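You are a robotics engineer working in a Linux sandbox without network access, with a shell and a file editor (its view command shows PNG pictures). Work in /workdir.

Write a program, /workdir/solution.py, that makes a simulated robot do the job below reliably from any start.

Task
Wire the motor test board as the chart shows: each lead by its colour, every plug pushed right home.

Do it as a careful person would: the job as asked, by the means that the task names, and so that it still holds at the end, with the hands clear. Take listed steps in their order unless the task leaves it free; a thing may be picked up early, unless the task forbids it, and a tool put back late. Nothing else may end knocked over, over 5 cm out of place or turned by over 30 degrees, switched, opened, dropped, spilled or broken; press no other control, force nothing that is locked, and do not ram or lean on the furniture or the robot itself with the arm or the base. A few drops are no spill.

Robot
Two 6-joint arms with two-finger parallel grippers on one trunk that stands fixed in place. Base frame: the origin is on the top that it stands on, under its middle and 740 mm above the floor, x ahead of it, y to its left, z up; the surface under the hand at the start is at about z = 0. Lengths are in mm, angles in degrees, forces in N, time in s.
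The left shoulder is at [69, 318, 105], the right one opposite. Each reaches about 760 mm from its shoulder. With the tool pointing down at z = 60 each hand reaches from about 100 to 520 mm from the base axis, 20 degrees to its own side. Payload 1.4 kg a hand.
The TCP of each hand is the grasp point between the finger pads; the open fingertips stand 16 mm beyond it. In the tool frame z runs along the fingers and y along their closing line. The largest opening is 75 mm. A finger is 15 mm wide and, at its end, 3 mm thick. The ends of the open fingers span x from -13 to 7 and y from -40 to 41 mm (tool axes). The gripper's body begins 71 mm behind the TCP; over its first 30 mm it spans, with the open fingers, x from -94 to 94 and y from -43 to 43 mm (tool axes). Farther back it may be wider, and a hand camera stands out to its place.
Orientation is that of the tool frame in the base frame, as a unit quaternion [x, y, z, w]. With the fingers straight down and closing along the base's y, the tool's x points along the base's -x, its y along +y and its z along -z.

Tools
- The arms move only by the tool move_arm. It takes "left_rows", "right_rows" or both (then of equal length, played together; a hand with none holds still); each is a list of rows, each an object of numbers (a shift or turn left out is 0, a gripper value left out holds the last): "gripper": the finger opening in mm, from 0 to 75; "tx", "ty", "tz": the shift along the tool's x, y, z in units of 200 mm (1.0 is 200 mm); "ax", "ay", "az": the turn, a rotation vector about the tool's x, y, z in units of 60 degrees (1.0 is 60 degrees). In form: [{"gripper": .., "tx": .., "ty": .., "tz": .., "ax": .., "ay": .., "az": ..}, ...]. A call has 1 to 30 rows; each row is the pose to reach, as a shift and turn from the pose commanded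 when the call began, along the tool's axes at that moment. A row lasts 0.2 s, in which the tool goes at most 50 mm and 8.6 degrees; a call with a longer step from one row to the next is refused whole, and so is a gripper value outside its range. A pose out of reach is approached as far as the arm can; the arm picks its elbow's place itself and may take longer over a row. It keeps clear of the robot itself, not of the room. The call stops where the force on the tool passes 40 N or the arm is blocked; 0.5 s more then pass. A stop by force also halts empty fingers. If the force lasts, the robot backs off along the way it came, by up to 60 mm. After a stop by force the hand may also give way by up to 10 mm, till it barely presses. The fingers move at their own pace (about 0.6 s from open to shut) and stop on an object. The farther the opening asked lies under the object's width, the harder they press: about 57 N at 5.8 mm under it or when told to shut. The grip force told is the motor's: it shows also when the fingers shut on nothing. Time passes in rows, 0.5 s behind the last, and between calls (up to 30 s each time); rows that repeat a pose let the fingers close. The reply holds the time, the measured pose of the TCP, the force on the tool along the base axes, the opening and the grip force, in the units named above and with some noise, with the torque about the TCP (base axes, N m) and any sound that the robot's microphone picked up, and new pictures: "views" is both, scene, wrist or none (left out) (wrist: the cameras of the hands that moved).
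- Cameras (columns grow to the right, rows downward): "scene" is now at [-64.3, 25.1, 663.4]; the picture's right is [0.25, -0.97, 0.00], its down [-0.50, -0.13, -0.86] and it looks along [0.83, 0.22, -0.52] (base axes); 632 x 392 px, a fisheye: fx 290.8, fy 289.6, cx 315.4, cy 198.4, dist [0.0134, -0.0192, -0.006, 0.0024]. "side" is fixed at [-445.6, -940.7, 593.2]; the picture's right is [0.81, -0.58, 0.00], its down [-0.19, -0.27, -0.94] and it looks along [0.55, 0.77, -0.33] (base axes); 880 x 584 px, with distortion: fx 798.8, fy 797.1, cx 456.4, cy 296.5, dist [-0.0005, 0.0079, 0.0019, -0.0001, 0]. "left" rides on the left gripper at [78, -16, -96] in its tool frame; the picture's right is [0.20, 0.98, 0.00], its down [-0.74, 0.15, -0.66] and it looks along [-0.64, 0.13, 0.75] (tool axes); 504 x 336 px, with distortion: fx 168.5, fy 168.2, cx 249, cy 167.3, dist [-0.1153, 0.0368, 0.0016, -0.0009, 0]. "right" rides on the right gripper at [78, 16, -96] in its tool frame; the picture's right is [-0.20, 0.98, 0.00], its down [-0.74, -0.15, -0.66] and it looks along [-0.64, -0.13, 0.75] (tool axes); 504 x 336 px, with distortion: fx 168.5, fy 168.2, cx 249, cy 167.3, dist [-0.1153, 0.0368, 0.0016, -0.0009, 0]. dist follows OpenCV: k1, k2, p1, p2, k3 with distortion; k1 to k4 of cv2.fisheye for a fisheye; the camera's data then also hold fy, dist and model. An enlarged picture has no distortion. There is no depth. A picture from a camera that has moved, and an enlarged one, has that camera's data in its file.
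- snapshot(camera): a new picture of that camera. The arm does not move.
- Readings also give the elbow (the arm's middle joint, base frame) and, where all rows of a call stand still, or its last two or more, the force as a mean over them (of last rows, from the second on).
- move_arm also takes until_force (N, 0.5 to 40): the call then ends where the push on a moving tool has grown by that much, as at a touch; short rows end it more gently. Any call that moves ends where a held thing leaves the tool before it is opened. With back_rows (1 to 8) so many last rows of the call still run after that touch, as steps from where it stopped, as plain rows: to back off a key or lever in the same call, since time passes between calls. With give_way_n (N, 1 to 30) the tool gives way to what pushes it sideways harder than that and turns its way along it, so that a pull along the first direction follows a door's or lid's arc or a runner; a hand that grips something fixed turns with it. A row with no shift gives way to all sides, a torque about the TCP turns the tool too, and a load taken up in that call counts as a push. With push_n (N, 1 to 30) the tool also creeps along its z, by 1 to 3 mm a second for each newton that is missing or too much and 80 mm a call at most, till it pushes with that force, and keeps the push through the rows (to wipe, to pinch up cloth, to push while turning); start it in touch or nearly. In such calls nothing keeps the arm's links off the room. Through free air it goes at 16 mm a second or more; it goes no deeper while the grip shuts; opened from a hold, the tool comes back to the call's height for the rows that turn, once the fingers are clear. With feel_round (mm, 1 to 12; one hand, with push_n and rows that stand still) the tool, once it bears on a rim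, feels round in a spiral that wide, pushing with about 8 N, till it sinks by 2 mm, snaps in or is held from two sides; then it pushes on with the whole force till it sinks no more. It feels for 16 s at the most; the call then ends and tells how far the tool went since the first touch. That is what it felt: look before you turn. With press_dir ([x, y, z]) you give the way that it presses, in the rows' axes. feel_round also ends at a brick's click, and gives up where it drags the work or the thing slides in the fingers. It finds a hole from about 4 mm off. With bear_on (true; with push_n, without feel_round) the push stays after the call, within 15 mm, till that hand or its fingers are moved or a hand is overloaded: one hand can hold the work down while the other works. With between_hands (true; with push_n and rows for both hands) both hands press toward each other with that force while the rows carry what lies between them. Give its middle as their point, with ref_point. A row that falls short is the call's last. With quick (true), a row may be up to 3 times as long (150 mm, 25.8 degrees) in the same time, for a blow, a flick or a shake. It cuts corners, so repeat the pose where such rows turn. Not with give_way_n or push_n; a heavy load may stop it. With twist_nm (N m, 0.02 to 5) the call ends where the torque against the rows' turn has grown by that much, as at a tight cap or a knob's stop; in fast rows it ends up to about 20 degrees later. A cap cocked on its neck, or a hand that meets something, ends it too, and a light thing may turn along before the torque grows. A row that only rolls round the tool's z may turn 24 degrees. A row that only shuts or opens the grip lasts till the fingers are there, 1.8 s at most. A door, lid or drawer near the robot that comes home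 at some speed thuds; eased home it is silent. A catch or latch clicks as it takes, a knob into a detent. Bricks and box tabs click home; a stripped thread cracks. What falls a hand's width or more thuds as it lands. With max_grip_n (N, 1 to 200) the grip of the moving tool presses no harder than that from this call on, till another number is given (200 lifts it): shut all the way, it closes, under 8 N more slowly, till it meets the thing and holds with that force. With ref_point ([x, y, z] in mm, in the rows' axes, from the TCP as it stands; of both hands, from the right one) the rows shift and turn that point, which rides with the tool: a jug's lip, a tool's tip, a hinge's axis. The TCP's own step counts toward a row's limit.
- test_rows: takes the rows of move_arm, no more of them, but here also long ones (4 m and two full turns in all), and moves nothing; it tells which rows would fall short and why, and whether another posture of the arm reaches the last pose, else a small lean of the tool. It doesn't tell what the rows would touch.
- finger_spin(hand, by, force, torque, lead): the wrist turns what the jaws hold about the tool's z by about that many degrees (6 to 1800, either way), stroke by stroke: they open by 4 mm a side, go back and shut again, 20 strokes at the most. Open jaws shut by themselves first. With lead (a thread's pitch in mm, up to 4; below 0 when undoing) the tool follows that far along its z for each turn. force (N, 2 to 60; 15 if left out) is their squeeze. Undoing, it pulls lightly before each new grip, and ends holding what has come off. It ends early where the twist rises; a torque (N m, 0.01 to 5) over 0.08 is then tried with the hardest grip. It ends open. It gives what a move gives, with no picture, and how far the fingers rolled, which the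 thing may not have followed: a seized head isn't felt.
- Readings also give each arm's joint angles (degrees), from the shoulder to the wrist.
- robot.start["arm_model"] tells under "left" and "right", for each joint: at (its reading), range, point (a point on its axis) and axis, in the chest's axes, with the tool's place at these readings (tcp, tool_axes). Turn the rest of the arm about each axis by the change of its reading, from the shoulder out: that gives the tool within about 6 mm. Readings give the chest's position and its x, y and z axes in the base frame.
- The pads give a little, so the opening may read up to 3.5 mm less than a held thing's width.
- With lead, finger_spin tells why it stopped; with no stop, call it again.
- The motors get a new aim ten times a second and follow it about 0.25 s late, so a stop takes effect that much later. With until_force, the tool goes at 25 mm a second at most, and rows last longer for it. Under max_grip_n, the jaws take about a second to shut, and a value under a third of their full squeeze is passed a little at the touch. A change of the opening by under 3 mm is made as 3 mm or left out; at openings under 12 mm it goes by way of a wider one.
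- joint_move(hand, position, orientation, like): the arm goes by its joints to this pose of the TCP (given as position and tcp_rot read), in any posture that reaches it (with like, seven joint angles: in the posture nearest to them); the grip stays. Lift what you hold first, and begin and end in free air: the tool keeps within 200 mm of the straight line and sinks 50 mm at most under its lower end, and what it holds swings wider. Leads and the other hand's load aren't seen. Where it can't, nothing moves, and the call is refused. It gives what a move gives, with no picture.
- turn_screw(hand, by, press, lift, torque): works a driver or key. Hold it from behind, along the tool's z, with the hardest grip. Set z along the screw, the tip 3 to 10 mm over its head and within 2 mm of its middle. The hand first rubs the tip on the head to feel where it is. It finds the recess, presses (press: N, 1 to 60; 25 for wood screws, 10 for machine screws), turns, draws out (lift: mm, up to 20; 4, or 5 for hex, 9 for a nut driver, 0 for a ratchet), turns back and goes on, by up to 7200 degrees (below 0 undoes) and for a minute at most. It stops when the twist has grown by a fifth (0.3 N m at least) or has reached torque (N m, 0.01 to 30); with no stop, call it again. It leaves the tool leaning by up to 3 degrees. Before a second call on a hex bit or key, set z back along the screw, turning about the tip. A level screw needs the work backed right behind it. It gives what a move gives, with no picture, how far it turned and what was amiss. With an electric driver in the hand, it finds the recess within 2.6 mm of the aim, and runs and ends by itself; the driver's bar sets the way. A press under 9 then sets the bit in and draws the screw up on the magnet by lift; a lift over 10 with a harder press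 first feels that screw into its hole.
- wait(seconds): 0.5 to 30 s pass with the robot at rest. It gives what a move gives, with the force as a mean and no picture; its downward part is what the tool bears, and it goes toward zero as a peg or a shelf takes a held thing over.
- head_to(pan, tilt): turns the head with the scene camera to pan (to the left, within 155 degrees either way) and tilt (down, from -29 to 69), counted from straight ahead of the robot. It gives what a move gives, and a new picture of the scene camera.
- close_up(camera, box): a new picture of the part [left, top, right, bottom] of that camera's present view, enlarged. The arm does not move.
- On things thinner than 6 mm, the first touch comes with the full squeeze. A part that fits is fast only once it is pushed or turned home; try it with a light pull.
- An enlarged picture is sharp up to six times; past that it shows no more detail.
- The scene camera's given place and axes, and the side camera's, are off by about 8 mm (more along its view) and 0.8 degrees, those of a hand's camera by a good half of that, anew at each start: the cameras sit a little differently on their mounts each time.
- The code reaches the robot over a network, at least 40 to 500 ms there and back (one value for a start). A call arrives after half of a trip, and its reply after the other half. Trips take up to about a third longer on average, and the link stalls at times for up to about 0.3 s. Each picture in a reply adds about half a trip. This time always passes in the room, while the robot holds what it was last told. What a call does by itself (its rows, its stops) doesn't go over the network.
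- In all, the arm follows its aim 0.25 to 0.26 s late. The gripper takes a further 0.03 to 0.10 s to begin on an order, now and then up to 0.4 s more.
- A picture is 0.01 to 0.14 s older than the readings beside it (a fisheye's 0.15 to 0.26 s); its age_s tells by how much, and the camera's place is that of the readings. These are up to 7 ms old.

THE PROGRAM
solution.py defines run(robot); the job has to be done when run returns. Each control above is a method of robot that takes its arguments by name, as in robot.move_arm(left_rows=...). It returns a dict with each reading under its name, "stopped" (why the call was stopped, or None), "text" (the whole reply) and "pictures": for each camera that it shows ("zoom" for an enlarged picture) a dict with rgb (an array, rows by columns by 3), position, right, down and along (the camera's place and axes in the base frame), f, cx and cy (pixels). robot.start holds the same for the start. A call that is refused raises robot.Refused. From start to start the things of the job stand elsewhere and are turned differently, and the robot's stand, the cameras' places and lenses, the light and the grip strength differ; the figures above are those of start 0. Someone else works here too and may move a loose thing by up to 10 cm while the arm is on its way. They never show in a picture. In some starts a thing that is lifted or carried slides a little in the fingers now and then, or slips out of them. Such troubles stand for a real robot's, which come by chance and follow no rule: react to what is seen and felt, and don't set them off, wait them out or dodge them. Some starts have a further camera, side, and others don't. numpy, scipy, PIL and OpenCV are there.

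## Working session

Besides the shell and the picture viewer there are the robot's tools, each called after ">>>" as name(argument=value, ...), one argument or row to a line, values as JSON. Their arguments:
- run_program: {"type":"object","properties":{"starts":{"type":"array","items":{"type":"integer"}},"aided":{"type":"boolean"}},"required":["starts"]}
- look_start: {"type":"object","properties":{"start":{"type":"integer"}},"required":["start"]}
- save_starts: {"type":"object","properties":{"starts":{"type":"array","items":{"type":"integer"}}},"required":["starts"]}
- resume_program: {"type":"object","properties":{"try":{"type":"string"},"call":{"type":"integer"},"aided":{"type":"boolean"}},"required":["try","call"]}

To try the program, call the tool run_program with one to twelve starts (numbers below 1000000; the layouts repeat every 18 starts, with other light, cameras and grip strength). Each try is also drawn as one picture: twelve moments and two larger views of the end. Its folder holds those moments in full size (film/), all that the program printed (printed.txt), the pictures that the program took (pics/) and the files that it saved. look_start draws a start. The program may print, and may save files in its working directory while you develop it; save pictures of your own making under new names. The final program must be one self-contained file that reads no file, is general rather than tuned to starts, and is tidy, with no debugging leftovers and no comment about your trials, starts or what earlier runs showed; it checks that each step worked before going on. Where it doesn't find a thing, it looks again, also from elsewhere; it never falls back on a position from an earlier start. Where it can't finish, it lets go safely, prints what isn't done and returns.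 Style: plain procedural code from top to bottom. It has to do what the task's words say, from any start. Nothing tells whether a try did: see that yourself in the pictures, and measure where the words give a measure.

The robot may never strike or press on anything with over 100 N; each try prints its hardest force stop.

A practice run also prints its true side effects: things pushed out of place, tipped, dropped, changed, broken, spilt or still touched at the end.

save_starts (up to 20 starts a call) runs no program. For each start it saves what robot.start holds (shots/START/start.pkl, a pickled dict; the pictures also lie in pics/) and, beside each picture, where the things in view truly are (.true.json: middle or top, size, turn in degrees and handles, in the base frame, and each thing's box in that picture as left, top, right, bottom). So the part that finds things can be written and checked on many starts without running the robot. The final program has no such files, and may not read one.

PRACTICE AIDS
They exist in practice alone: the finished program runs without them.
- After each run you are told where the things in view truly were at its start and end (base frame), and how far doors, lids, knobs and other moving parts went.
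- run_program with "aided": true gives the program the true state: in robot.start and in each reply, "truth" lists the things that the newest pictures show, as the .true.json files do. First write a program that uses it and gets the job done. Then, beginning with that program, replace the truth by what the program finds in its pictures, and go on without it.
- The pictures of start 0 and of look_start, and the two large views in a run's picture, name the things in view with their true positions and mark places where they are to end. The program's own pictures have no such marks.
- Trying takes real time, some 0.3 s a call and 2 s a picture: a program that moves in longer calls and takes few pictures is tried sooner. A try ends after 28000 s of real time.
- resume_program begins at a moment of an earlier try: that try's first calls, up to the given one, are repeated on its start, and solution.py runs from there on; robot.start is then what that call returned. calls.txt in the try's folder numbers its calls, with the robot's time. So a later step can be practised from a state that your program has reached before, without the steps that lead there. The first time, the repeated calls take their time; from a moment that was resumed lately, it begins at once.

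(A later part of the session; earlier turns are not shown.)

```bash
cd /workdir && cat src/p4_see.py
```

```text
# ---------------------------------------------------------------- chart and room

def hue_saturation_value(rgb):
    return np.moveaxis(cv2.cvtColor(np.float32(rgb) + 1, cv2.COLOR_RGB2HSV), -1, 0)


def four_corners(points):
    """Corners of a four-sided patch of pixels, clockwise from its top left."""
    hull = cv2.convexHull(np.float32(points))
    corners = cv2.approxPolyN(hull, 4).reshape(4, 2)
    return corners[np.argsort(heading((corners - corners.mean(0)).T))]


def colour_name(rgb, paper):
    hue, saturation, value = hue_saturation_value([[rgb / paper * 200]]).ravel()
    if saturation > 0.45 and value > 65:
        return min(HUES, key=lambda name: abs(wrap(hue - HUES[name])))
    return "black" if value < 90 else "white" if value > 206 else None


def read_chart(job, view):
    """The two sockets of each colour and the foot of the sheet, or None if the picture does not tell."""
    hue, saturation, value = hue_saturation_value(cv2.GaussianBlur(view["rgb"], (0, 0), 0.7))
    green = (np.abs(hue - 115) < 35) & (saturation > 0.12) & (saturation < 0.4) & (value > 50)
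    green = ndimage.binary_opening(green, np.ones((3, 3)))
    labels, count = ndimage.label(ndimage.binary_dilation(green, iterations=6))
    near, far, right, left, _ = BLOCKS[0]
    drawn = np.float32([[far, left], [far, right], [near, right], [near, left]])
    for label in range(1, count + 1):
        pixels = np.argwhere(green & (labels == label))[:, ::-1]
        if len(pixels) < 1200 or length(to_board(job["board"], on_level(view, pixels.mean(0), TOP))) < 120:
            continue
        plan = cv2.getPerspectiveTransform(drawn, four_corners(pixels))

        def colour_at(spots):
            return np.median(sample(view["rgb"], cv2.perspectiveTransform(spots[None], plan)[0]), 0)

        paper = colour_at(np.array([[x, y] for x in (-30, 10, 50) for y in (-160, 135, 160)], float))
        wiring = {}
        for name, spot in SOCKETS.items():
            wiring.setdefault(colour_name(colour_at(spot + 2.5 * circle(12)), paper), []).append(name)
        if None not in wiring and all(len(ends) == 2 for ends in wiring.values()):
            return wiring, on_level(view, cv2.perspectiveTransform(SHEET[None, 2:], plan)[0], 0)
    return None


def find_chart(job):
    """Read the wiring off the chart and note the chart as something to keep clear of."""
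    for y, radius in ((-140, 270), (-140, 200), (0, 400), (200, 300), (-400, 300)):
        reading = read_chart(job, look_from_head(job, from_board(job["board"], [260, y, 140]), radius))
        if reading:
            job["wiring"], foot = reading
            x, y, _ = to_board(job["board"], foot).T
            job["chart"] = (job["board"], (x.mean(), x.mean() + 200, y.min(), y.max(), 340))
            return
    raise Trouble("the chart cannot be read")


def table_edge(view, azimuth, nearest):
    """The clearest long step from dark table to light wall in about that direction: (normal, distance)."""
    light = np.log(cv2.GaussianBlur(view["rgb"][..., 2], (0, 0), 1) + 8)
    distances, best = np.arange(nearest, nearest + 700, 4.0), (-np.inf, None, None)
    for normal in direction(azimuth + np.arange(-8, 8.1, 0.5)):
        points = distances[:, None, None] * normal + np.arange(-1000, 1000, 10)[:, None] * np.cross(UP, normal)
        step = sample(light, to_pixel(view, points + 14 * normal)) - sample(light, to_pixel(view, points - 8 * normal))
        votes = ((ramp(step, 0.15, 0.5) - ramp(step, -0.15, -0.5)) * in_picture(view, points, 5)).sum(1)
        if votes.max() > best[0]:
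            best = (votes.max(), normal, distances[votes.argmax()])
    return best[1:]


def note_heaps(job, view):
    """Enter wide, strongly coloured things such as cloths in the map of heights (5 mm cells)."""
    grid = level_grid((-100, -1000), (900, 1000), 5, 0)
    hue, saturation, _ = hue_saturation_value(sample(view["rgb"], to_pixel(view, grid)))
    heap = ndimage.binary_opening((saturation > 0.58) & in_picture(view, grid), iterations=3)
    heap = ndimage.binary_fill_holes(ndimage.binary_closing(heap, iterations=3))
    job["heaps"] = np.maximum(job["heaps"], np.minimum(7 * ndimage.distance_transform_edt(heap), 130))


def heap_height(job, points):
    return ndimage.map_coordinates(job["heaps"], np.moveaxis((points[..., :2] + [100, 1000]) / 5, -1, 0), order=1)


def ground(job, points):
    """Height of the table, the board or a block under each point."""
    x, y, _ = np.moveaxis(to_board(job["board"], at_height(points, 0))[..., None], -2, 0)
    x0, x1, y0, y1, top = np.array([PLATE, *BLOCKS, *MOTORS]).T
    return (top * ((x > x0) & (x < x1) & (y > y0) & (y < y1))).max(-1)


def outside_boxes(frame, boxes, points):
    """How far each point is from the nearest of some boxes, which stand in a frame like the board's."""
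    x0, x1, y0, y1, top = np.array(boxes).T
    x, y, z = np.moveaxis(to_board(frame, points)[..., None], -2, 0)
    return np.max([x0 - x, x - x1, y0 - y, y - y1, z - top], 0).min(-1)


def room_around(job, points):
    """How far each point is from the table and everything known to stand on or around it."""
    plugs = [(x - 7, x + 7, y - 7, y + 7, TOP + 45) for x, y in map(SOCKETS.get, job["seated"])]
    gaps = [outside_boxes(job["board"], [PLATE, *BLOCKS, *MOTORS, *plugs], points)]
    if job["chart"]:
        gaps.append(outside_boxes(job["chart"][0], job["chart"][1:], points))
    gaps.append(points[..., 2] - heap_height(job, points))
    gaps += [distance - points @ normal for normal, distance in job["walls"]]
    gaps += [np.maximum(length(points[..., :2] - base[:2]) - 60, points[..., 2] - 170) for base in ARM_BASE.values()]
    gaps.append(length(points[..., :2]) - 60)
    return np.min(gaps, 0)


def gripper_points(hand, gap):
    """Points on the fingers, the housing and the camera, in the tool's frame."""
    fingers = [(x, side * min(gap / 2 + 3 + 30 * part, 47), 16 - 88 * part)
               for part in (0, 0.07, 0.14, 0.2, 0.35, 0.5, 0.65, 0.8, 1) for side in (-1, 1)
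               for x in np.linspace(7, -4 - 86 * part, 6)]
    housing = itertools.product((-88, -44, 0), (-42, 0, 42), (-75, -130, -200))
    camera = itertools.product((74, 102), MIRROR[hand] * np.array([0, 15, 30]), (-96, -124))
    bracket = itertools.product((20, 40, 58), (-15, 0, 15), (-92,))
    return np.array([*fingers, *housing, *camera, *bracket], float)


def clear(job, hand, pose, gap, margin):
    """Whether the gripper keeps a margin at a pose; toward the fingertips the margin shrinks to nothing."""
    outline = gripper_points(hand, gap)
    points = pose[0] + outline @ pose[1].T
    upper_arm = np.linspace(*chain(hand, joints_of(hand, pose))[1][1:3], 8)
    room = np.minimum(room_around(job, points), length(points[:, None] - upper_arm).min(1) - 42)
    return reach_of(hand, pose[0]) > 135 and (room > np.minimum(margin, 0.38 * (16 - outline[:, 2])) - 1.5).all()


def find_heaps(job):
    """Map the heaps on both sides of the board; returns the view to the left."""
    x, y, _ = job["board"]
    job["heaps"] = np.zeros_like(job["heaps"])
    for place in ([x + 80, y - 420, 0], [x + 130, y + 400, 0]):
        view = look_from_head(job, np.array(place), 380)
        note_heaps(job, view)
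    return view


def survey(job):
    """Find what the arms have to keep clear of: the chart, the walls and any heaps on the table."""
    find_chart(job)
    view = find_heaps(job)
    job["walls"] = [table_edge(view, 90, job["board"][1] + 400), table_edge(view, 0, job["board"][0] + 300)]


# ---------------------------------------------------------------- travelling

def raised(job, hand, pose, height, reach=None):
    """Motor angles above a pose, or moved in or out to a reach; the tool leans outward if it has to."""
    outward, z = unit(at_height(pose[0] - ARM_BASE[hand], 0)), max(height, pose[0][2])
    reach, lean = max(reach or reach_of(hand, pose[0]), min(NEAREST, 90 + 0.7 * z)), 0
    for _ in range(60):
        place = at_height(ARM_BASE[hand] + reach * outward, z)
        joints = motor_angles(job, hand, (place, turn(lean * np.cross(outward, UP)) @ pose[1]))
        if joints[3] > JOINT_MAX[3] - 1:
            lean += 3
        elif joints[2] < JOINT_MIN[2]:
            reach -= 10
        else:
            break
    return np.clip(joints, JOINT_MIN, JOINT_MAX)


def travel_height(job, start, end):
    """A short way is taken directly; a long one above the board, or above the arches of the leads on it."""
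    if length((end - start)[:2]) < 70:
        return 0
    way = np.linspace(start, end, 20)[:, :2]
    return 190 if any(length(way - socket_place(job["board"], name)[:2]).min() < 150 for name in job["seated"]) else 130


def on_tether(job, route):
    """A route drawn in so far that the held lead stays slack, if its other end is plugged in."""
    if job["tether"] is None:
        return route
    ways = np.array([position for position, _ in route]) - job["tether"]
    reach = np.maximum(np.linspace(*length(ways[[0, -1]]), len(ways)), SLACK_LEAD)
    ways *= np.minimum(reach / length(ways), 1)[:, None]
    return [(job["tether"] + way, rotation) for way, (_, rotation) in zip(ways, route)]


def travel(job, hand, pose, height=None, hanging=0, **options):
    """Go to a pose through free air: up, round whatever is in the way of the hand or its load, and down."""
    start, gap, routes = true_pose(job, hand), opening(job, hand), []
    height = height or max(travel_height(job, start[0], pose[0]), start[0][2], pose[0][2])
    unavoidable = 2.0 * sum(not clear(job, hand, end, gap, 25) for end in (start, pose))
    for first, last in ((None, None), (None, 380), (380, None), (240, 240), (300, 300), (380, 380)):
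        stops = [raised(job, hand, end, height, reach)
                 for end, reach in ((start, None), (start, first), (pose, last), (pose, None))]
        across = [true_pose(job, hand, stops[0])]
        for here, there in zip(stops, stops[1:]):
            count = int(np.ceil(np.abs((there - here) / JOINT_STEP).max()))
            across += [true_pose(job, hand, joints) for joints in np.linspace(here, there, count + 1)[1:]]
        route = on_tether(job, line(start, across[0], 40) + across[1:] + line(across[-1], pose, 40))
        faults = sum(1 + 5 * (not clear(job, hand, each, gap, 3)) for each in route
                     if not clear(job, hand, each, gap, 25))
        if hanging:
            faults += 0.1 * (room_around(job, np.array([each[0] for each in across]) - hanging * UP) < 70).sum()
        routes.append((faults + 0.05 * len(route), route))
        if faults <= unavoidable:
            break
    move(job, hand, min(routes, key=lambda route: route[0])[1], step=49, **options)


def park(job, hand, stance=STANCES[0]):
    azimuth, radius = -MIRROR[hand] * stance[0], stance[1]
    pose = (at_height(ARM_BASE[hand] + radius * direction(azimuth), 160), tool_rotation(azimuth, 10))
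    if length(true_pose(job, hand)[0] - pose[0]) > 40:
        travel(job, hand, pose)


# ---------------------------------------------------------------- finding plugs

def tint(view, colour, near):
    """How much each pixel looks like the body of a plug of that colour, and like a pin (both 0 to 1)."""
    rgb = cv2.GaussianBlur(view["rgb"], (0, 0), 0.6)
    hue, saturation, value = hue_saturation_value(rgb)
    cell = max(1.0, 2 * view["lens"][0, 0] / length(near - view["place"]))
    coarse = cv2.resize(np.uint8(np.minimum(rgb, 255)), None, fx=1 / cell, fy=1 / cell, interpolation=cv2.INTER_AREA)
    wide = cv2.morphologyEx(coarse.max(2), cv2.MORPH_OPEN, cv2.getStructuringElement(cv2.MORPH_ELLIPSE, (11, 11)))
    lighter = value / (cv2.resize(np.maximum(cv2.medianBlur(coarse.max(2), 25), wide), value.shape[::-1]) + 1.0)
    if colour in HUES:
        width, least = {"red": (16, 0.4), "yellow": (17, 0.57), "green": (35, 0.3), "blue": (25, 0.38)}[colour]
        body = (ramp(np.abs(wrap(hue - HUES[colour])), width, width - 7)
                * ramp(saturation, least, least + 0.17) * ramp(value, 12, 30))
    elif colour == "white":
        body = ramp(lighter, 1.1, 1.5) * ramp(saturation, 0.24, 0.14)
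    else:
        # Black is neutral, whereas the table is brownish and the board bluish, in the shade too.
        warmth = cv2.GaussianBlur(np.log((rgb[..., 0] + 3) / (rgb[..., 2] + 3)), (0, 0), 0.6)
        warmth -= np.median(np.r_[TABLE_WARMTH, warmth[np.abs(warmth - TABLE_WARMTH) < 0.13]]) - TABLE_WARMTH
        body = ramp(np.abs(warmth - 0.02), 0.16, 0.07) * ramp(saturation, 0.3, 0.2) * ramp(lighter, 1.5, 1.1)
    glint = ramp(lighter, 1.15, 1.8) * ramp(saturation, 0.28, 0.16)
    glint = cv2.dilate(np.float32(glint), np.ones((int(cell) | 1,) * 2, np.uint8))
    return np.dstack([np.float32(body), cv2.GaussianBlur(glint, (0, 0), cell / 3)])


def outline_score(view, image, middles, ways, edge):
    """How well a tint fills the outlines of plugs, probed edge mm to either side, and glints at their pins."""
    rays = unit(middles - view["place"])
    sides = unit(np.cross(ways, rays))
    forward = np.cross(rays, sides)
    bulge = forward * np.abs((ways * rays).sum(-1, keepdims=True))
    # A probe is (along the plug, to its side, round its end, straight on).
    inner = [(-7, 0, 0, 0), (0, 0, 0, 0), (7, 0, 0, 0), (-24, 0, 0, 0)]
    outer = [(0, -11, 0, 0), (0, 11, 0, 0), (PIN_END, 0, 0, 6), (PIN_END, 0, 0, 3)]
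    for side in (-1, 1):
        for along in (-21.5, -19, -9, -5, -1, 3, 7, 11):
            radius = np.interp(along, PLUG_ALONG, PLUG_RADIUS)
            inner.append((along, side * max(radius - edge, 0), 0, 0))
            outer.append((along, side * (radius + edge), 0, 0))
        for along, out, end in ((SHOULDER, 3.6, 1), (SHOULDER, 4.6, 1), (-12.5, 4.8, -1)):
            rim = end * np.sqrt(BODY_RADIUS ** 2 - out ** 2)
            inner.append((along, side * (out - edge / 2), rim, -end * edge))
            outer.append((along, side * (out + edge / 2), rim, end * edge))
    pin = [(19, 0, 0, 0), (21, 0, 0, 0), (20, -8, 0, 0), (20, 8, 0, 0), (PIN_END, 0, 0, 6)]
    points = middles[:, None] + np.array(inner + outer + pin) @ np.stack([ways, sides, bulge, forward], 1)
    body, glint = np.moveaxis(sample(image, to_pixel(view, points)), -1, 0)
    filled = (body * in_picture(view, points))[:, :len(inner)].mean(1) - body[:, len(inner):-len(pin)].mean(1)
    return filled * (0.6 + 0.5 * (glint[:, -5:-3].mean(1) - glint[:, -3:].mean(1)))


def in_sight(job, view, points):
    """Whether no arm, seated plug or chart stands between a camera and each point."""
    things = [(socket_place(job["board"], name) + z * UP, 9) for name in job["seated"] for z in (5, 15, 25, 35)]
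    for hand in HANDS:
        pose = true_pose(job, hand)
        if length(pose[0] - view["place"]) < 160:
            continue
        joints = np.vstack([at_height(ARM_BASE[hand], 0), chain(hand, read_joints(job, hand))[1][1:5], pose[0]])
        for ends, radii in zip(zip(joints, joints[1:]), ((70, 55), (46, 50), (50, 35), (35, 35), (55, 25))):
            things += zip(np.linspace(*ends, 10), np.linspace(*radii, 10))
    middles, radii = map(np.array, zip(*things))
    misses = length(np.cross(unit(points - view["place"])[:, None], middles - view["place"]))
    frame, (front, _, right, left, _) = job["chart"]
    eye, spots = to_board(frame, view["place"]), to_board(frame, points)
    crossing = eye[1] + (spots[:, 1] - eye[1]) * (front - eye[0]) / np.maximum(spots[:, 0] - eye[0], 1)
    return (misses > radii).all(1) & ~((spots[:, 0] > front + 15) & (crossing > right + 15) & (crossing < left - 15))


def best_of(score, start, spread, rounds=9, count=200):
    """Parameters near start with the highest score, by narrowing random search."""
    random = np.random.default_rng(0)
    best, spread = np.array(start, float), np.array(spread, float)
    for _ in range(rounds):
        trials = best + spread * random.normal(size=(count, len(best))) * (random.random((count, len(best))) < 0.6)
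        trials[0] = best
        scores = score(trials)
        best, spread = trials[scores.argmax()], spread * 0.72
    return best, scores.max()


def lying_plugs(job, parameters):
    """Plugs from rows of (x, y, azimuth, elevation), each resting on what is under it."""
    ways = direction(parameters[:, 2], parameters[:, 3])
    along = np.array([-22.5, -17, -11, -5, 1, 7, 13.5, 18, 22.5])
    under = ground(job, parameters[:, None, :2] + along[:, None] * ways[:, None, :2])
    rest = (under + np.interp(along, PLUG_ALONG, PLUG_RADIUS) - along * ways[:, 2:]).max(1)
    return np.c_[parameters[:, :2], rest], ways


def fit_lying_plug(job, view, image, start, edges):
    """Refine a lying plug in a tint; where the picture leaves a choice, it lies low, and not with its pin up."""
    spread = np.array([4, 4, 10, 10.0])
    for edge in edges:
        def score(parameters):
            middles, ways = lying_plugs(job, parameters)
            odd = 0.008 * (middles[:, 2] - ground(job, middles)) + np.maximum(-0.04 * ways[:, 2], 0.3 * ways[:, 2])
            return outline_score(view, image, middles, ways, edge) - odd

        start, _ = best_of(score, start, spread)
        spread /= 2.5
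    middles, ways = lying_plugs(job, start[None])
    return (middles[0], ways[0]), outline_score(view, image, middles, ways, edges[-1])[0]


def find_plugs(job, view, colour, near, radius):
    """The loose plugs of a colour that a picture shows around a place, the clearest first."""
    image = tint(view, colour, near)
    grid = level_grid(near - radius, near + radius, 2, 0)
    grid[..., 2] = ground(job, grid) + BODY_RADIUS
    plan = sample(image, to_pixel(view, grid))[..., 0] * in_picture(view, grid)
    blob = cv2.GaussianBlur(plan, (0, 0), 2) - 0.7 * cv2.GaussianBlur(plan, (0, 0), 8)
    peaks = (blob == ndimage.maximum_filter(blob, 5)) & (blob > 0.33)
    peaks[peaks] = (room_around(job, grid[peaks] + 40 * UP) > 0) & in_sight(job, view, grid[peaks])
    fine = np.clip(1.4 * length(near - view["place"]) / view["lens"][0, 0], 0.8, 1.8)
    found = []
    for spot in grid[peaks][np.argsort(-blob[peaks])[:40]]:
        trials = np.array([[*(spot + shift * direction(azimuth))[:2], azimuth, 0]
                           for azimuth in range(0, 360, 10) for shift in (-7, -2, 3)])
        scores = outline_score(view, image, at_height(trials, spot[2]), direction(trials[:, 2]), 2.5)
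        if scores.max() > 0.25:
            start = trials[scores.argmax()]
            fits = [fit_lying_plug(job, view, image, start + [0, 0, flip, 0], (2.2, fine)) for flip in (0, 180)]
            found.append(max(fits, key=lambda fit: fit[1]))
    plugs = []
    for plug, quality in sorted(found, key=lambda fit: -fit[1]):
        # Edges and lettering can look like a black or white plug.
        doubtful = colour not in HUES and outside_boxes(job["board"], BLOCKS + MOTORS, at_height(plug[0], 0)) < 12
        least = (0.52 if colour == "white" else 0.4) + 0.11 * doubtful
        if quality > least and all(length(plug[0] - other[0]) > 14 for other, _ in plugs):
            plugs.append((plug, quality))
    return plugs


# ---------------------------------------------------------------- watching the board

def look_at_board(job):
    """The head's view of the board, and an image of it in which shade counts for less than colour."""
    view = look_from_head(job, from_board(job["board"], [20, 0, TOP]), 250)
    image = cv2.GaussianBlur(np.log(view["rgb"] + 15), (0, 0), 1.2)
    return view, image - np.float32(0.6) * image.mean(2, keepdims=True)


def remember_board(job):
    """Note what the board looks like, point by point, and what shows where plugs will stand."""
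    view, image = look_at_board(job)
    points = level_grid((PLATE[0] - 9, PLATE[2] - 9), (PLATE[1] + 9, PLATE[3] + 9), 4, 0).reshape(-1, 3)
    points += np.random.default_rng(0).uniform(-2, 2, points.shape)
    points[:, 2] = ground(job, from_board(job["board"], points))
    job["looks"] = points, sample(image, to_pixel(view, from_board(job["board"], points)))
    job["empty looks"] = {name: above_socket(job, view, image, name) for name in SOCKETS}


def above_socket(job, view, image, name):
    return sample(image, to_pixel(view, socket_place(job["board"], name) + np.arange(0, 24, 1.5)[:, None] * UP))


def track_board(job):
    """Follow the board if it has been shifted; returns the head's view and image of it."""
    view, image = look_at_board(job)
    board = job["board"]
    for every, spread, rounds, count in ((13, [60, 60, 10], 11, 200), (1, [1.5, 1.5, 0.5], 6, 50)):
        points, colours = (each[::every] for each in job["looks"])

        def likeness(boards):
            seen = sample(image, to_pixel(view, np.array([from_board(each, points) for each in boards])))
            return 1 - ramp(length(seen - colours), 0, 0.25).mean(1)

        board, _ = best_of(likeness, board, spread, rounds, count)
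    before, after = likeness([job["board"], board])
    if after > max(before + 0.01, 0.3) and length((board - job["board"]) * [1, 1, 2]) > 1.5:
        job["board"] = board
    return view, image


def inspect(job):
    """With the hands out of the way, see where the board is and whether a plug has come out again."""
    for hand in HANDS:
        park(job, hand)
    view, image = track_board(job)
    for name, colour in list(job["seated"].items()):
        if np.median(length(above_socket(job, view, image, name) - job["empty looks"][name])) < 0.07:
            print(f"{colour} lead: the plug has come out of socket {name}")
            del job["seated"][name]
```

```bash
cd /workdir && cat src/p5_job.py
```

```text
# ---------------------------------------------------------------- picking

def grasp_pose(job, plug, tilt, roll=0, twist=0, along=GRIP_AT):
    """The tool's pose with its pads on a lying plug and its tips on what the plug lies on."""
    azimuth = heading(plug[1]) + 180 + twist
    rotation = turn(roll * direction(azimuth)) @ tool_rotation(azimuth, tilt)
    grip = plug[0] + along * plug[1]
    corners = grip + (list(itertools.product((-3, 5), (-4, 4), (16,))) - PAD) @ rotation.T
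    floor = np.clip(ground(job, corners).max(), grip[2] - BODY_RADIUS, grip[2] - 3)
    return grip - rotation @ PAD + (floor - corners[:, 2].min()) * UP, rotation


def backed_off(pose, distance):
    return pose[0] + distance * unit(UP - pose[1][:, 2]), pose[1]


def can_stand(job, hand, pose, gap):
    """Whether the tool can come down to a pose."""
    above = backed_off(pose, 45)
    # A tool that leans to one side lands on its lower finger and sinks as it shuts.
    landed = (pose[0] + (gap / 2 - 2) * abs(pose[1][2, 1]) * UP, pose[1])
    return (slack(job, hand, pose) > 3 and slack(job, hand, above) > 1
            and clear(job, hand, landed, gap, 10) and clear(job, hand, above, gap + 12, 10))


def grasp_choices(job, hand, plug):
    """(cost, pose, room between the fingers) of the grasps within reach.

    From a cost of 200 on, a grasp is only good for moving the plug.
    """
    for tilt, roll, twist, flip in itertools.product(range(-25, 46, 7), (0, 9, -9, 18, -18, 28, -28),
                                                     (0, 15, -15, 30, -30, 45, -45), (0, 180)):
        for along in (GRIP_AT, 4, 12, -13):
            pose = grasp_pose(job, plug, tilt, roll, twist + flip, along)
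            if along == GRIP_AT and slack(job, hand, pose) < 2:
                break
            angle = held_angle((None, plug[1] @ pose[1]))
            usable = 0 < angle < 100 and abs(twist) <= 30 and along == GRIP_AT
            cost = roll ** 2 / 6 + 1.5 * abs(twist) + (tilt + 25 if usable else 200 + abs(tilt) + abs(along))
            cost += sum(150 if length(turn_between(pose[1], rotation)) < 20 else 80
                        for place, rotation in job["failed grasps"] if length(plug[0] - place) < 8)
            for gap, risk in ((28, 0), (22, 20), (16, 100), (9, 250)):
                yield cost + risk, pose, gap


def plan_grasp(job, hand, plug, like=None):
    """The best of a hand's grasp choices that has room; rather one that is like a given pose."""
    def rank(choice):
        return choice[0] + (length(turn_between(like[1], choice[1][1])) if like else 0)

    for cost, pose, gap in sorted(grasp_choices(job, hand, plug), key=rank):
        if can_stand(job, hand, pose, gap):
            return cost, pose, gap
    return np.inf, None, None


def holds_plug(job, hand):
    return 7.5 < opening(job, hand) < 12


def holds_lead(job, hand):
    return 1.5 < opening(job, hand) < 12


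def pick(job, hand, colour, plug, lift=45):
    """Take a plug off the table; returns the plug in the tool's frame."""
    _, pose, gap = plan_grasp(job, hand, plug)
    for _ in range(4):
        if pose is None:
            raise Trouble("the plug is out of reach")
        planned = pose
        travel(job, hand, backed_off(pose, 45), grip=40)
        settle(job, hand)
        found = find_plugs(job, look_from_hand(job, hand, ball(plug[0], 55)), colour, plug[0], 55)
        if not found:
            job["mistaken"].append(plug[0])
            raise Trouble("the plug is not where it seemed to be")
        plug, _ = min(found, key=lambda other: length(other[0][0] - plug[0]) - 60 * other[1])
        _, pose, gap = plan_grasp(job, hand, plug, planned)
        if pose and length(pose[0] - planned[0]) < 15 and length(turn_between(pose[1], planned[1])) < 18:
            break
    else:
        raise Trouble("the plug does not show clearly")
    slide(job, hand, (pose[0] + 22 * UP, pose[1]), 15, grip=np.clip(gap - 2, 18, 24))
    come_down(job, hand, PAD, tool_point(pose, PAD), 1.3, 4)
    set_grip(job, hand, 0)
    position, rotation = true_pose(job, hand)
    if not holds_lead(job, hand):
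        job["failed grasps"].append((plug[0], pose[1]))
        raise Trouble("the fingers did not close on the plug alone")
    job["held"] = (plug[0] - position) @ rotation * [1, 0, 1], unit(plug[1] @ rotation * [1, 0, 1])
    for name in filled_sockets(job, colour):
        job["tether"] = socket_place(job["board"], name) + 45 * UP
    slide(job, hand, backed_off(pose, lift), 15)
    return job["held"]


def let_go(job, hand):
    """Open the fingers a little and draw them off."""
    relax(job, hand)
    set_grip(job, hand, 26)
    job["tether"] = None
    slide(job, hand, backed_off(true_pose(job, hand), 55), 15)


# ---------------------------------------------------------------- standing a plug up

def held_angle(held):
    return np.degrees(np.arctan2(held[1][0], held[1][2]))


def hinge(held):
    """The point that a held plug turns about between the pads."""
    return held[0] + HEEL * held[1]


def swung(held, angle):
    way = turn([0, angle, 0]) @ UP
    return hinge(held) - HEEL * way, way


def look_at_held(job, hand, held):
    """An enlarged picture of the held plug's front end, as a view in the tool's frame."""
    pose = true_pose(job, hand)
    return in_frame(look_from_hand(job, hand, ball(tool_point(pose, held[0] + SHOULDER * held[1]), 20)), pose)


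def held_image(view, colour, held):
    """The three colours of a close picture of a held plug, and its tint."""
    light, body = cv2.GaussianBlur(np.log(view["rgb"] + 15), (0, 0), 1.2), tint(view, colour, held[0])[..., 0]
    if colour == "black":  # a pin in the shade is as neutral as the body, but not as dark
        body *= ramp(light[..., 1] - np.percentile(light[..., 1], 2), 0.65, 0.35)
    return np.dstack([light, body])


def front_score(view, image, middles, ways):
    """How well the edges and the tint in an image fit the shoulders and pins of plugs."""
    rays = unit(middles + SHOULDER * ways - view["place"])
    sides = unit(np.cross(ways, rays))[:, None]
    forward = np.cross(rays[:, None], sides)
    away = (ways * rays).sum(-1)[:, None, None]
    squash = np.abs(away) + 0.02
    # A probe lies on a circle round the plug: (along the plug, radius, angle from straight ahead).
    probes = [(SHOULDER - 0.1, BODY_RADIUS - 0.1, angle) for angle in (12, 34, 46, 58)]
    probes += [(11, BODY_RADIUS, 90), (19.5, PIN_RADIUS, 90), (20.7, PIN_RADIUS, 90)]
    probes += [(PIN_END, 1.75, angle) for angle in (5, 18, 32, 45)]
    along, radius, angle = np.array([(a, r, side * b) for a, r, b in probes for side in (-1, 1)]).T[..., None]
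    sine, cosine = np.sin(np.radians(angle)), np.cos(np.radians(angle))
    points = middles[:, None] + along * ways[:, None] + radius * (sine * sides + squash * cosine * forward)
    # A pin that points toward the camera hides the middle of the shoulder and shows its own foot.
    points[:, :2] += np.minimum(away, 0) * 8.2 * forward
    normals = 0.2 * unit(squash * sine * sides + cosine * forward)
    steps = sample(image, to_pixel(view, points - normals)) - sample(image, to_pixel(view, points + normals))
    edges = length(steps[..., :3])
    inside, outside = (sample(image, to_pixel(view, (points + out * normals)[:, :10]))[..., 3] for out in (-3, 3))
    return (edges / (edges + 0.4)).mean(1) + (inside - outside) @ np.r_[0.05, 0.05, [0.015] * 8]


def fit_held(views, colour, held, slide_spread, angle_spread):
    """The held plug as the pictures show it, given what was expected and how surely; and how clear it is."""
    images = [held_image(view, colour, held) for view in views]

    def plugs(changes):
        along, across, aside, angle = changes.T[..., None]
        ways = direction(0, 90 - held_angle(held) - angle[:, 0])
        return hinge(held) + (along - HEEL) * ways + across * np.cross([0, 1, 0], ways) + aside * [0, 1, 0], ways

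    def score(changes):
        fits = np.mean([front_score(view, image, *plugs(changes)) for view, image in zip(views, images)], 0)
        return fits - 0.015 * np.log1p((changes / [slide_spread, 1, 1, angle_spread]) ** 2).sum(1)

    angles = np.arange(-9, 112, 3) - held_angle(held)
    grid = np.array(list(itertools.product(np.arange(-16, 16, 0.35), (0,), np.arange(-3, 4) * 0.55, angles)))
    fits = [best_of(score, start, [0.3, 0.5, 0.2, 1.2], 6, 120) for start in grid[score(grid).argsort()[-8:]]]
    best, clearness = max(fits, key=lambda fit: fit[1])
    middles, ways = plugs(best[None])
    return (middles[0], ways[0]), clearness


def swing_pose(held, wall, part):
    """The tool's pose when part (0 to 1) of the swing against a wall is done."""
    spot, normal = wall
    first_tilt = max(HELD_ANGLE, held_angle(held) - 55)
    rotation = tool_rotation(heading(normal), first_tilt + min(part, 1) * (HELD_ANGLE - first_tilt))
    lean = (held_angle(held) - first_tilt) * (1 - part)
    heel = spot + PIN_RADIUS * normal + SWING_ARM * direction(heading(normal), 90 - lean) - lean / 25 * UP
    return heel - rotation @ hinge(held), rotation


def swing(job, hand, held, wall):
    """Hold the plug lightly and draw its pin against a wall until the plug stands upright."""
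    def out(pose):
        return (tool_point(pose, hinge(held)) - wall[0]) @ wall[1] - PIN_RADIUS

    position, rotation = swing_pose(held, wall, 0)
    start = (position + 4 * wall[1], rotation)
    travel(job, hand, (start[0] + 18 * UP, rotation))
    come_down(job, hand, PAD, tool_point(start, PAD), 1.8, 0)
    set_grip(job, hand, 0, LIGHT_GRIP)
    parts = np.linspace(1, 0, 21)
    outs = [out(swing_pose(held, wall, part)) for part in parts]
    for _ in range(12):
        left = out(true_pose(job, hand))
        if left < 2.5:
            break
        position, rotation = pose = swing_pose(held, wall, min(np.interp(left, outs, parts) + 0.08, 1))
        press_on(job, hand, (position + (max(left - 7, -2) - out(pose)) * wall[1], rotation))
    set_grip(job, hand, 0)
    slide(job, hand, (true_pose(job, hand)[0] + 6 * wall[1] + 24 * UP, rotation), 12)


def firmly_held(job, hand, held):
    x, _, z = hinge(held)
    return holds_plug(job, hand) and -14 < x < 2 and -1 < z < 14.5 and 2 < held_angle(held) < 106


def find_wall(job, hand, held, sockets):
    """A spot on a block's side, near the sockets, where a hand can swing its plug: (spot, normal)."""
    walls = []
    for x0, x1, y0, y1, _ in BLOCKS:
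        walls += [((x, y), azimuth) for x, azimuth in ((x0, 180), (x1, 0)) for y in np.arange(y0 + 14, y1 - 13, 12)]
        walls += [((x, y), azimuth) for y, azimuth in ((y0, -90), (y1, 90)) for x in np.arange(x0 + 14, x1 - 13, 10)]
    middle = np.mean([SOCKETS[name] for name in sockets], 0)
    for place, azimuth in sorted(walls, key=lambda wall: length(wall[0] - middle)):
        wall = (from_board(job["board"], at_height(place, TOP - 9)), direction(azimuth + job["board"][2]))
        if ground(job, wall[0] + 28 * wall[1]) < TOP and all(
                can_stand(job, hand, swing_pose(held, wall, part), 24) for part in (0, 0.5, 1)):
            return wall
    return None


def stand_up(job, hand, held, colour):
    """Bring the held plug in line with the fingers; returns it and the view that shows it so."""
    sockets, expected = job["wiring"][colour], held
    wall = find_wall(job, hand, held, sockets)
    rotation = swing_pose(held, wall, 0)[1]
    travel(job, hand, (at_height(wall[0], TOP + 16) - rotation @ pin_end(held), rotation))
    track_board(job)
    for swings_left in range(3, -1, -1):
        view = look_at_held(job, hand, expected)
        held, clearness = fit_held([view], colour, expected, 3, 8)
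        job["held"] = held
        if clearness < 0.3 or not firmly_held(job, hand, held):
            raise Trouble("the plug has slipped in the fingers")
        if held_angle(held) < HELD_ANGLE + 12 and way_in(job, hand, held, empty_sockets(job, colour)[0]) is not None:
            return held, view
        wall = find_wall(job, hand, held, sockets)
        if wall is None or not swings_left or held_angle(held) < HELD_ANGLE + 4:
            break
        swing(job, hand, held, wall)
        expected = swung(held, HELD_ANGLE + 4)
    raise Trouble("the plug cannot be stood up")


# ---------------------------------------------------------------- plugging in

def pin_end(plug):
    return plug[0] + PIN_END * plug[1]


def upright_pose(held, azimuth, place):
    """The tool's pose that holds the plug upright with the end of its pin at a place."""
    rotation = tool_rotation(azimuth, held_angle(held))
    return place - rotation @ pin_end(held), rotation


def way_in(job, hand, held, name):
    """An azimuth at which a hand can push its plug into a socket, or None."""
    socket = socket_place(job["board"], name)
    outward = np.clip(heading(socket - ARM_BASE[hand]), -60, 60)
    job = dict(job, seated=set(job["seated"]) - {name})
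    for azimuth in outward + np.array([0, 20, -20, 40, -40, 60, -60, 80, -80]):
        if can_stand(job, hand, upright_pose(held, azimuth, socket - 9 * UP), 26):
            return azimuth
    return None


def usual_hold():
    return swung((PAD - GRIP_AT * direction(0), direction(0)), HELD_ANGLE)


def takers(job, name):
    """The hands that can push a plug into a socket, rather those that have reach to spare."""
    for angles in ((12, 28), (18, 28), (25,)):
        hands = [hand for hand in HANDS
                 if all(way_in(job, hand, swung(usual_hold(), angle), name) is not None for angle in angles)]
        if hands:
            break
    return sorted(hands, key=lambda hand: reach_of(hand, socket_place(job["board"], name)))


def sunk(job, hand, held):
    """How far the pin's end is below the sockets' tops."""
    return TOP - tool_point(true_pose(job, hand), pin_end(held))[2]


def touch_and_look(job, hand, held, colour, view, socket, azimuth, side):
    """Rest the pin beside a socket; returns the held plug and the socket's place as they show there."""
    beside = socket + 2 * direction(azimuth) + 10.5 * side * direction(azimuth + 90)
    travel(job, hand, upright_pose(held, azimuth, beside + 12 * UP))
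    come_down(job, hand, pin_end(held), beside, 2, 7)
    close = look_at_held(job, hand, held)
    held, _ = fit_held([close, view], colour, held, 2, 3)
    pose = true_pose(job, hand)
    ray = unit(pin_end(held) - close["place"])
    depth_error = sunk(job, hand, held) / (pose[1] @ ray)[2]
    if abs(depth_error) > 10 or not firmly_held(job, hand, held):
        raise Trouble("the plug has slipped in the fingers")
    seen, clearness = socket_near(out_of_frame(close, pose), socket)
    return (held[0] + depth_error * ray, held[1]), seen if clearness > 0.3 else socket


def push_home(job, hand, held, azimuth, place):
    """Push down on a pin that rests at a place, and once more after it snaps in; returns whether it is home."""
    job["sounds"].clear()
    home = motor_angles(job, hand, upright_pose(held, azimuth, place - 9 * UP))
    with contextlib.suppress(Trouble):
        for force in (8, 17, 22, 26, 29):
            snapped = bool(job["sounds"])
            drive(job, hand, [pushing(hand, home, pin_end(held), -force * UP)], step=10)
            if snapped and force > 20 or sunk(job, hand, held) < 3:
                break
    drive(job, hand, [pushing(hand, home, pin_end(held), -3 * UP)], step=15)
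    relax(job, hand)
    return job["sounds"][-1:] == ["snap"] and sunk(job, hand, held) > 6


def plug_in(job, hand, held, colour, view, name):
    """Set the pin on a socket, and around it if it does not drop in there, and push the plug home."""
    azimuth = way_in(job, hand, held, name)
    around = level_grid((-4, -4), (4.1, 4.1), 0.5, 0).reshape(-1, 3)
    for side in (1, -1, 1):
        plug, socket = touch_and_look(job, hand, held, colour, view, socket_place(job["board"], name), azimuth,
                                      side * (np.sign(azimuth) or 1))
        chances = np.exp(-length(around) ** 2 / 5)
        for _ in range(4):
            aim = socket + around[((length(around[:, None] - around) < 1.6) @ chances).argmax()]
            slide(job, hand, upright_pose(plug, azimuth, aim + 7 * UP), 12)
            come_down(job, hand, pin_end(plug), aim, 0.7, 8)
            landed = at_height(tool_point(true_pose(job, hand), pin_end(plug)), TOP)
            if sunk(job, hand, plug) > 0.5 and push_home(job, hand, plug, azimuth, landed):
                return
            chances *= ramp(length(socket + around - landed), 0.5, 2) + 0.1
    raise Trouble(f"the plug does not go into socket {name}")


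def pull_out(job, hand, name):
    """Take a plug out of its socket again; returns the plug in the tool's frame."""
    middle, way = swung(usual_hold(), 25)
    socket, azimuth = socket_place(job["board"], name), way_in(job, hand, (middle, way), name)
    if azimuth is None:
        raise Trouble(f"socket {name} is out of reach")
    held = job["held"] = (middle + [1, 0, -5], way)
    position, rotation = pose = upright_pose(held, azimuth, socket - 8.5 * UP)
    travel(job, hand, (position + 14 * UP - 28 * direction(azimuth), rotation), grip=30)
    slide(job, hand, (position + 8 * UP, rotation), 10)
    come_down(job, hand, PAD, tool_point(pose, PAD), 1.3, 0)
    set_grip(job, hand, 0)
    if not holds_plug(job, hand):
        raise Trouble(f"the fingers did not close on the plug in socket {name}")
    job["sounds"].clear()
    joints = read_joints(job, hand)
    for force in (7, 11, 14, 17, 20, 24):
        drive(job, hand, [pushing(hand, joints, pin_end(held), force * UP)], step=10)
        if "pop" in job["sounds"] or sunk(job, hand, held) < -8:
            del job["seated"][name]
            slide(job, hand, (position + 40 * UP, rotation), 15)
            return held
    let_go(job, hand)
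    raise Trouble(f"the plug does not come out of socket {name}")


# ---------------------------------------------------------------- laying plugs down

def flat_room(job, plug, step=1):
    """How much empty ground, level within a step, lies all round a plug, up to 50 mm."""
    radii = np.arange(5, 55, 5)
    points = plug[0] + radii[:, None, None] * at_height(circle(16), 0)
    level = np.abs(ground(job, points) + BODY_RADIUS - plug[0][2]) < step
    return 5 * np.cumprod((level & (room_around(job, points + 30 * UP) > 14)).all(1)).sum()


def lying_at(job, place, azimuth):
    return at_height(place, ground(job, place) + BODY_RADIUS), direction(azimuth)


def handiness(job, hand, plug):
    """A quick guess at the cost of a hand's grasp on a plug that comes to lie about like this."""
    for tilt in (-25, -15, -5, 5):
        poses = [backed_off(grasp_pose(job, plug, tilt, 0, twist), 45) for twist in (-12, 12)]
        if all(slack(job, hand, pose) > 4 for pose in poses) and clear(job, hand, grasp_pose(job, plug, tilt), 22, 25):
            return tilt + 25
    return 200


def spots_near(job, name):
    """Ways for a plug to lie while the other end of its lead is in a socket."""
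    socket = socket_place(job["board"], name)
    spots = [lying_at(job, socket + distance * direction(azimuth), azimuth)
             for distance in (165, 150, 180, 135, 195) for azimuth in range(0, 360, 8)]
    return [spot for spot in spots if spot[0][2] < TOP and flat_room(job, spot) >= 20]


def hanging_pose(job, hand, place, height):
    """A pose of the tool at that height from which the lead's other plug hangs over a place."""
    outward = at_height(place - ARM_BASE[hand], 0)
    place = at_height(ARM_BASE[hand], 0) + max(length(outward) - HANG_OUT, NEAREST) * unit(outward)
    return true_pose(job, hand, raised(job, hand, (place, tool_rotation(heading(outward), 30)), height))


def trail(job, hand, socket, next_hands, earlier):
    """The direction from a socket in which a lead's loose plug is easy to take, wherever it comes to rest."""
    def cost(azimuth):
        spots = [lying_at(job, socket + distance * direction(azimuth), azimuth) for distance in (135, 155, 180, 215)]
        cramped = reach_of(hand, spots[-1][0]) < NEAREST + 15
        awkward = min(sum(handiness(job, each, spot) for spot in spots[:3]) for each in next_hands or HANDS)
        roomy = sum((spot[0][2] < TOP) * np.sqrt(flat_room(job, spot, 13)) for spot in spots)
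        tried = sum(length(spots[1][0] - place) < 50 for place in earlier)
        return 300 * cramped + awkward - 20 * roomy + 120 * tried

    return direction(min(range(0, 360, 6), key=cost))


def lay_other_plug(job, hand, colour, sockets):
    """Lift the whole lead, set its hanging plug down and trail it toward the first socket."""
    socket = socket_place(job["board"], sockets[0])
    way = trail(job, hand, socket, takers(job, sockets[1]), job["trails"].setdefault(colour, []))
    job["trails"][colour].append(socket + 150 * way)
    job["last seen"][colour] = [socket + 150 * way]
    travel(job, hand, hanging_pose(job, hand, socket + 225 * way, CARRY_HEIGHT), CARRY_HEIGHT, HANG_DOWN)
    if not holds_plug(job, hand):
        raise Trouble("the plug has slipped out of the fingers")
    move(job, hand, [hanging_pose(job, hand, socket + distance * way, HANG_DOWN - down)
                     for distance, down in ((225, -50), (225, 0), (190, 35), (140, 60), (90, 70))], step=22)


def put_down(job, hand, held, colour, taker):
    """Lay the held plug down where the taker can get a good grasp on it."""
    tethers = filled_sockets(job, colour)
    places = [(x, y, 0) for x in range(-100, 101, 50) for y in (-250, 250, -320, 320)] + [(-190, 0, 0)]
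    spots = spots_near(job, tethers[0]) if tethers else [
        lying_at(job, place, azimuth) for place in from_board(job["board"], places) for azimuth in range(0, 360, 30)]
    forward, here = np.sign(held[1][0]), true_pose(job, hand)[0]
    tilt = np.clip(held_angle(held) - 90 * forward, -25, 35)
    for spot in sorted(spots, key=lambda spot: (handiness(job, taker, spot) - 2 * flat_room(job, spot)
                                                + 0.05 * length(spot[0] - here))):
        for lean in (0, 12, -12, 24):
            position, rotation = grasp_pose(job, spot, tilt + lean, 0, 90 - 90 * forward)
            lowest = tool_point((position, rotation), pin_end(held))[2]
            pose = (position + max(3, spot[0][2] - lowest) * UP, rotation)
            if can_stand(job, hand, pose, 26):
                travel(job, hand, pose)
                let_go(job, hand)
                job["last seen"][colour] = [spot[0]]
                return
    raise Trouble("there is nowhere to put the plug down")
```

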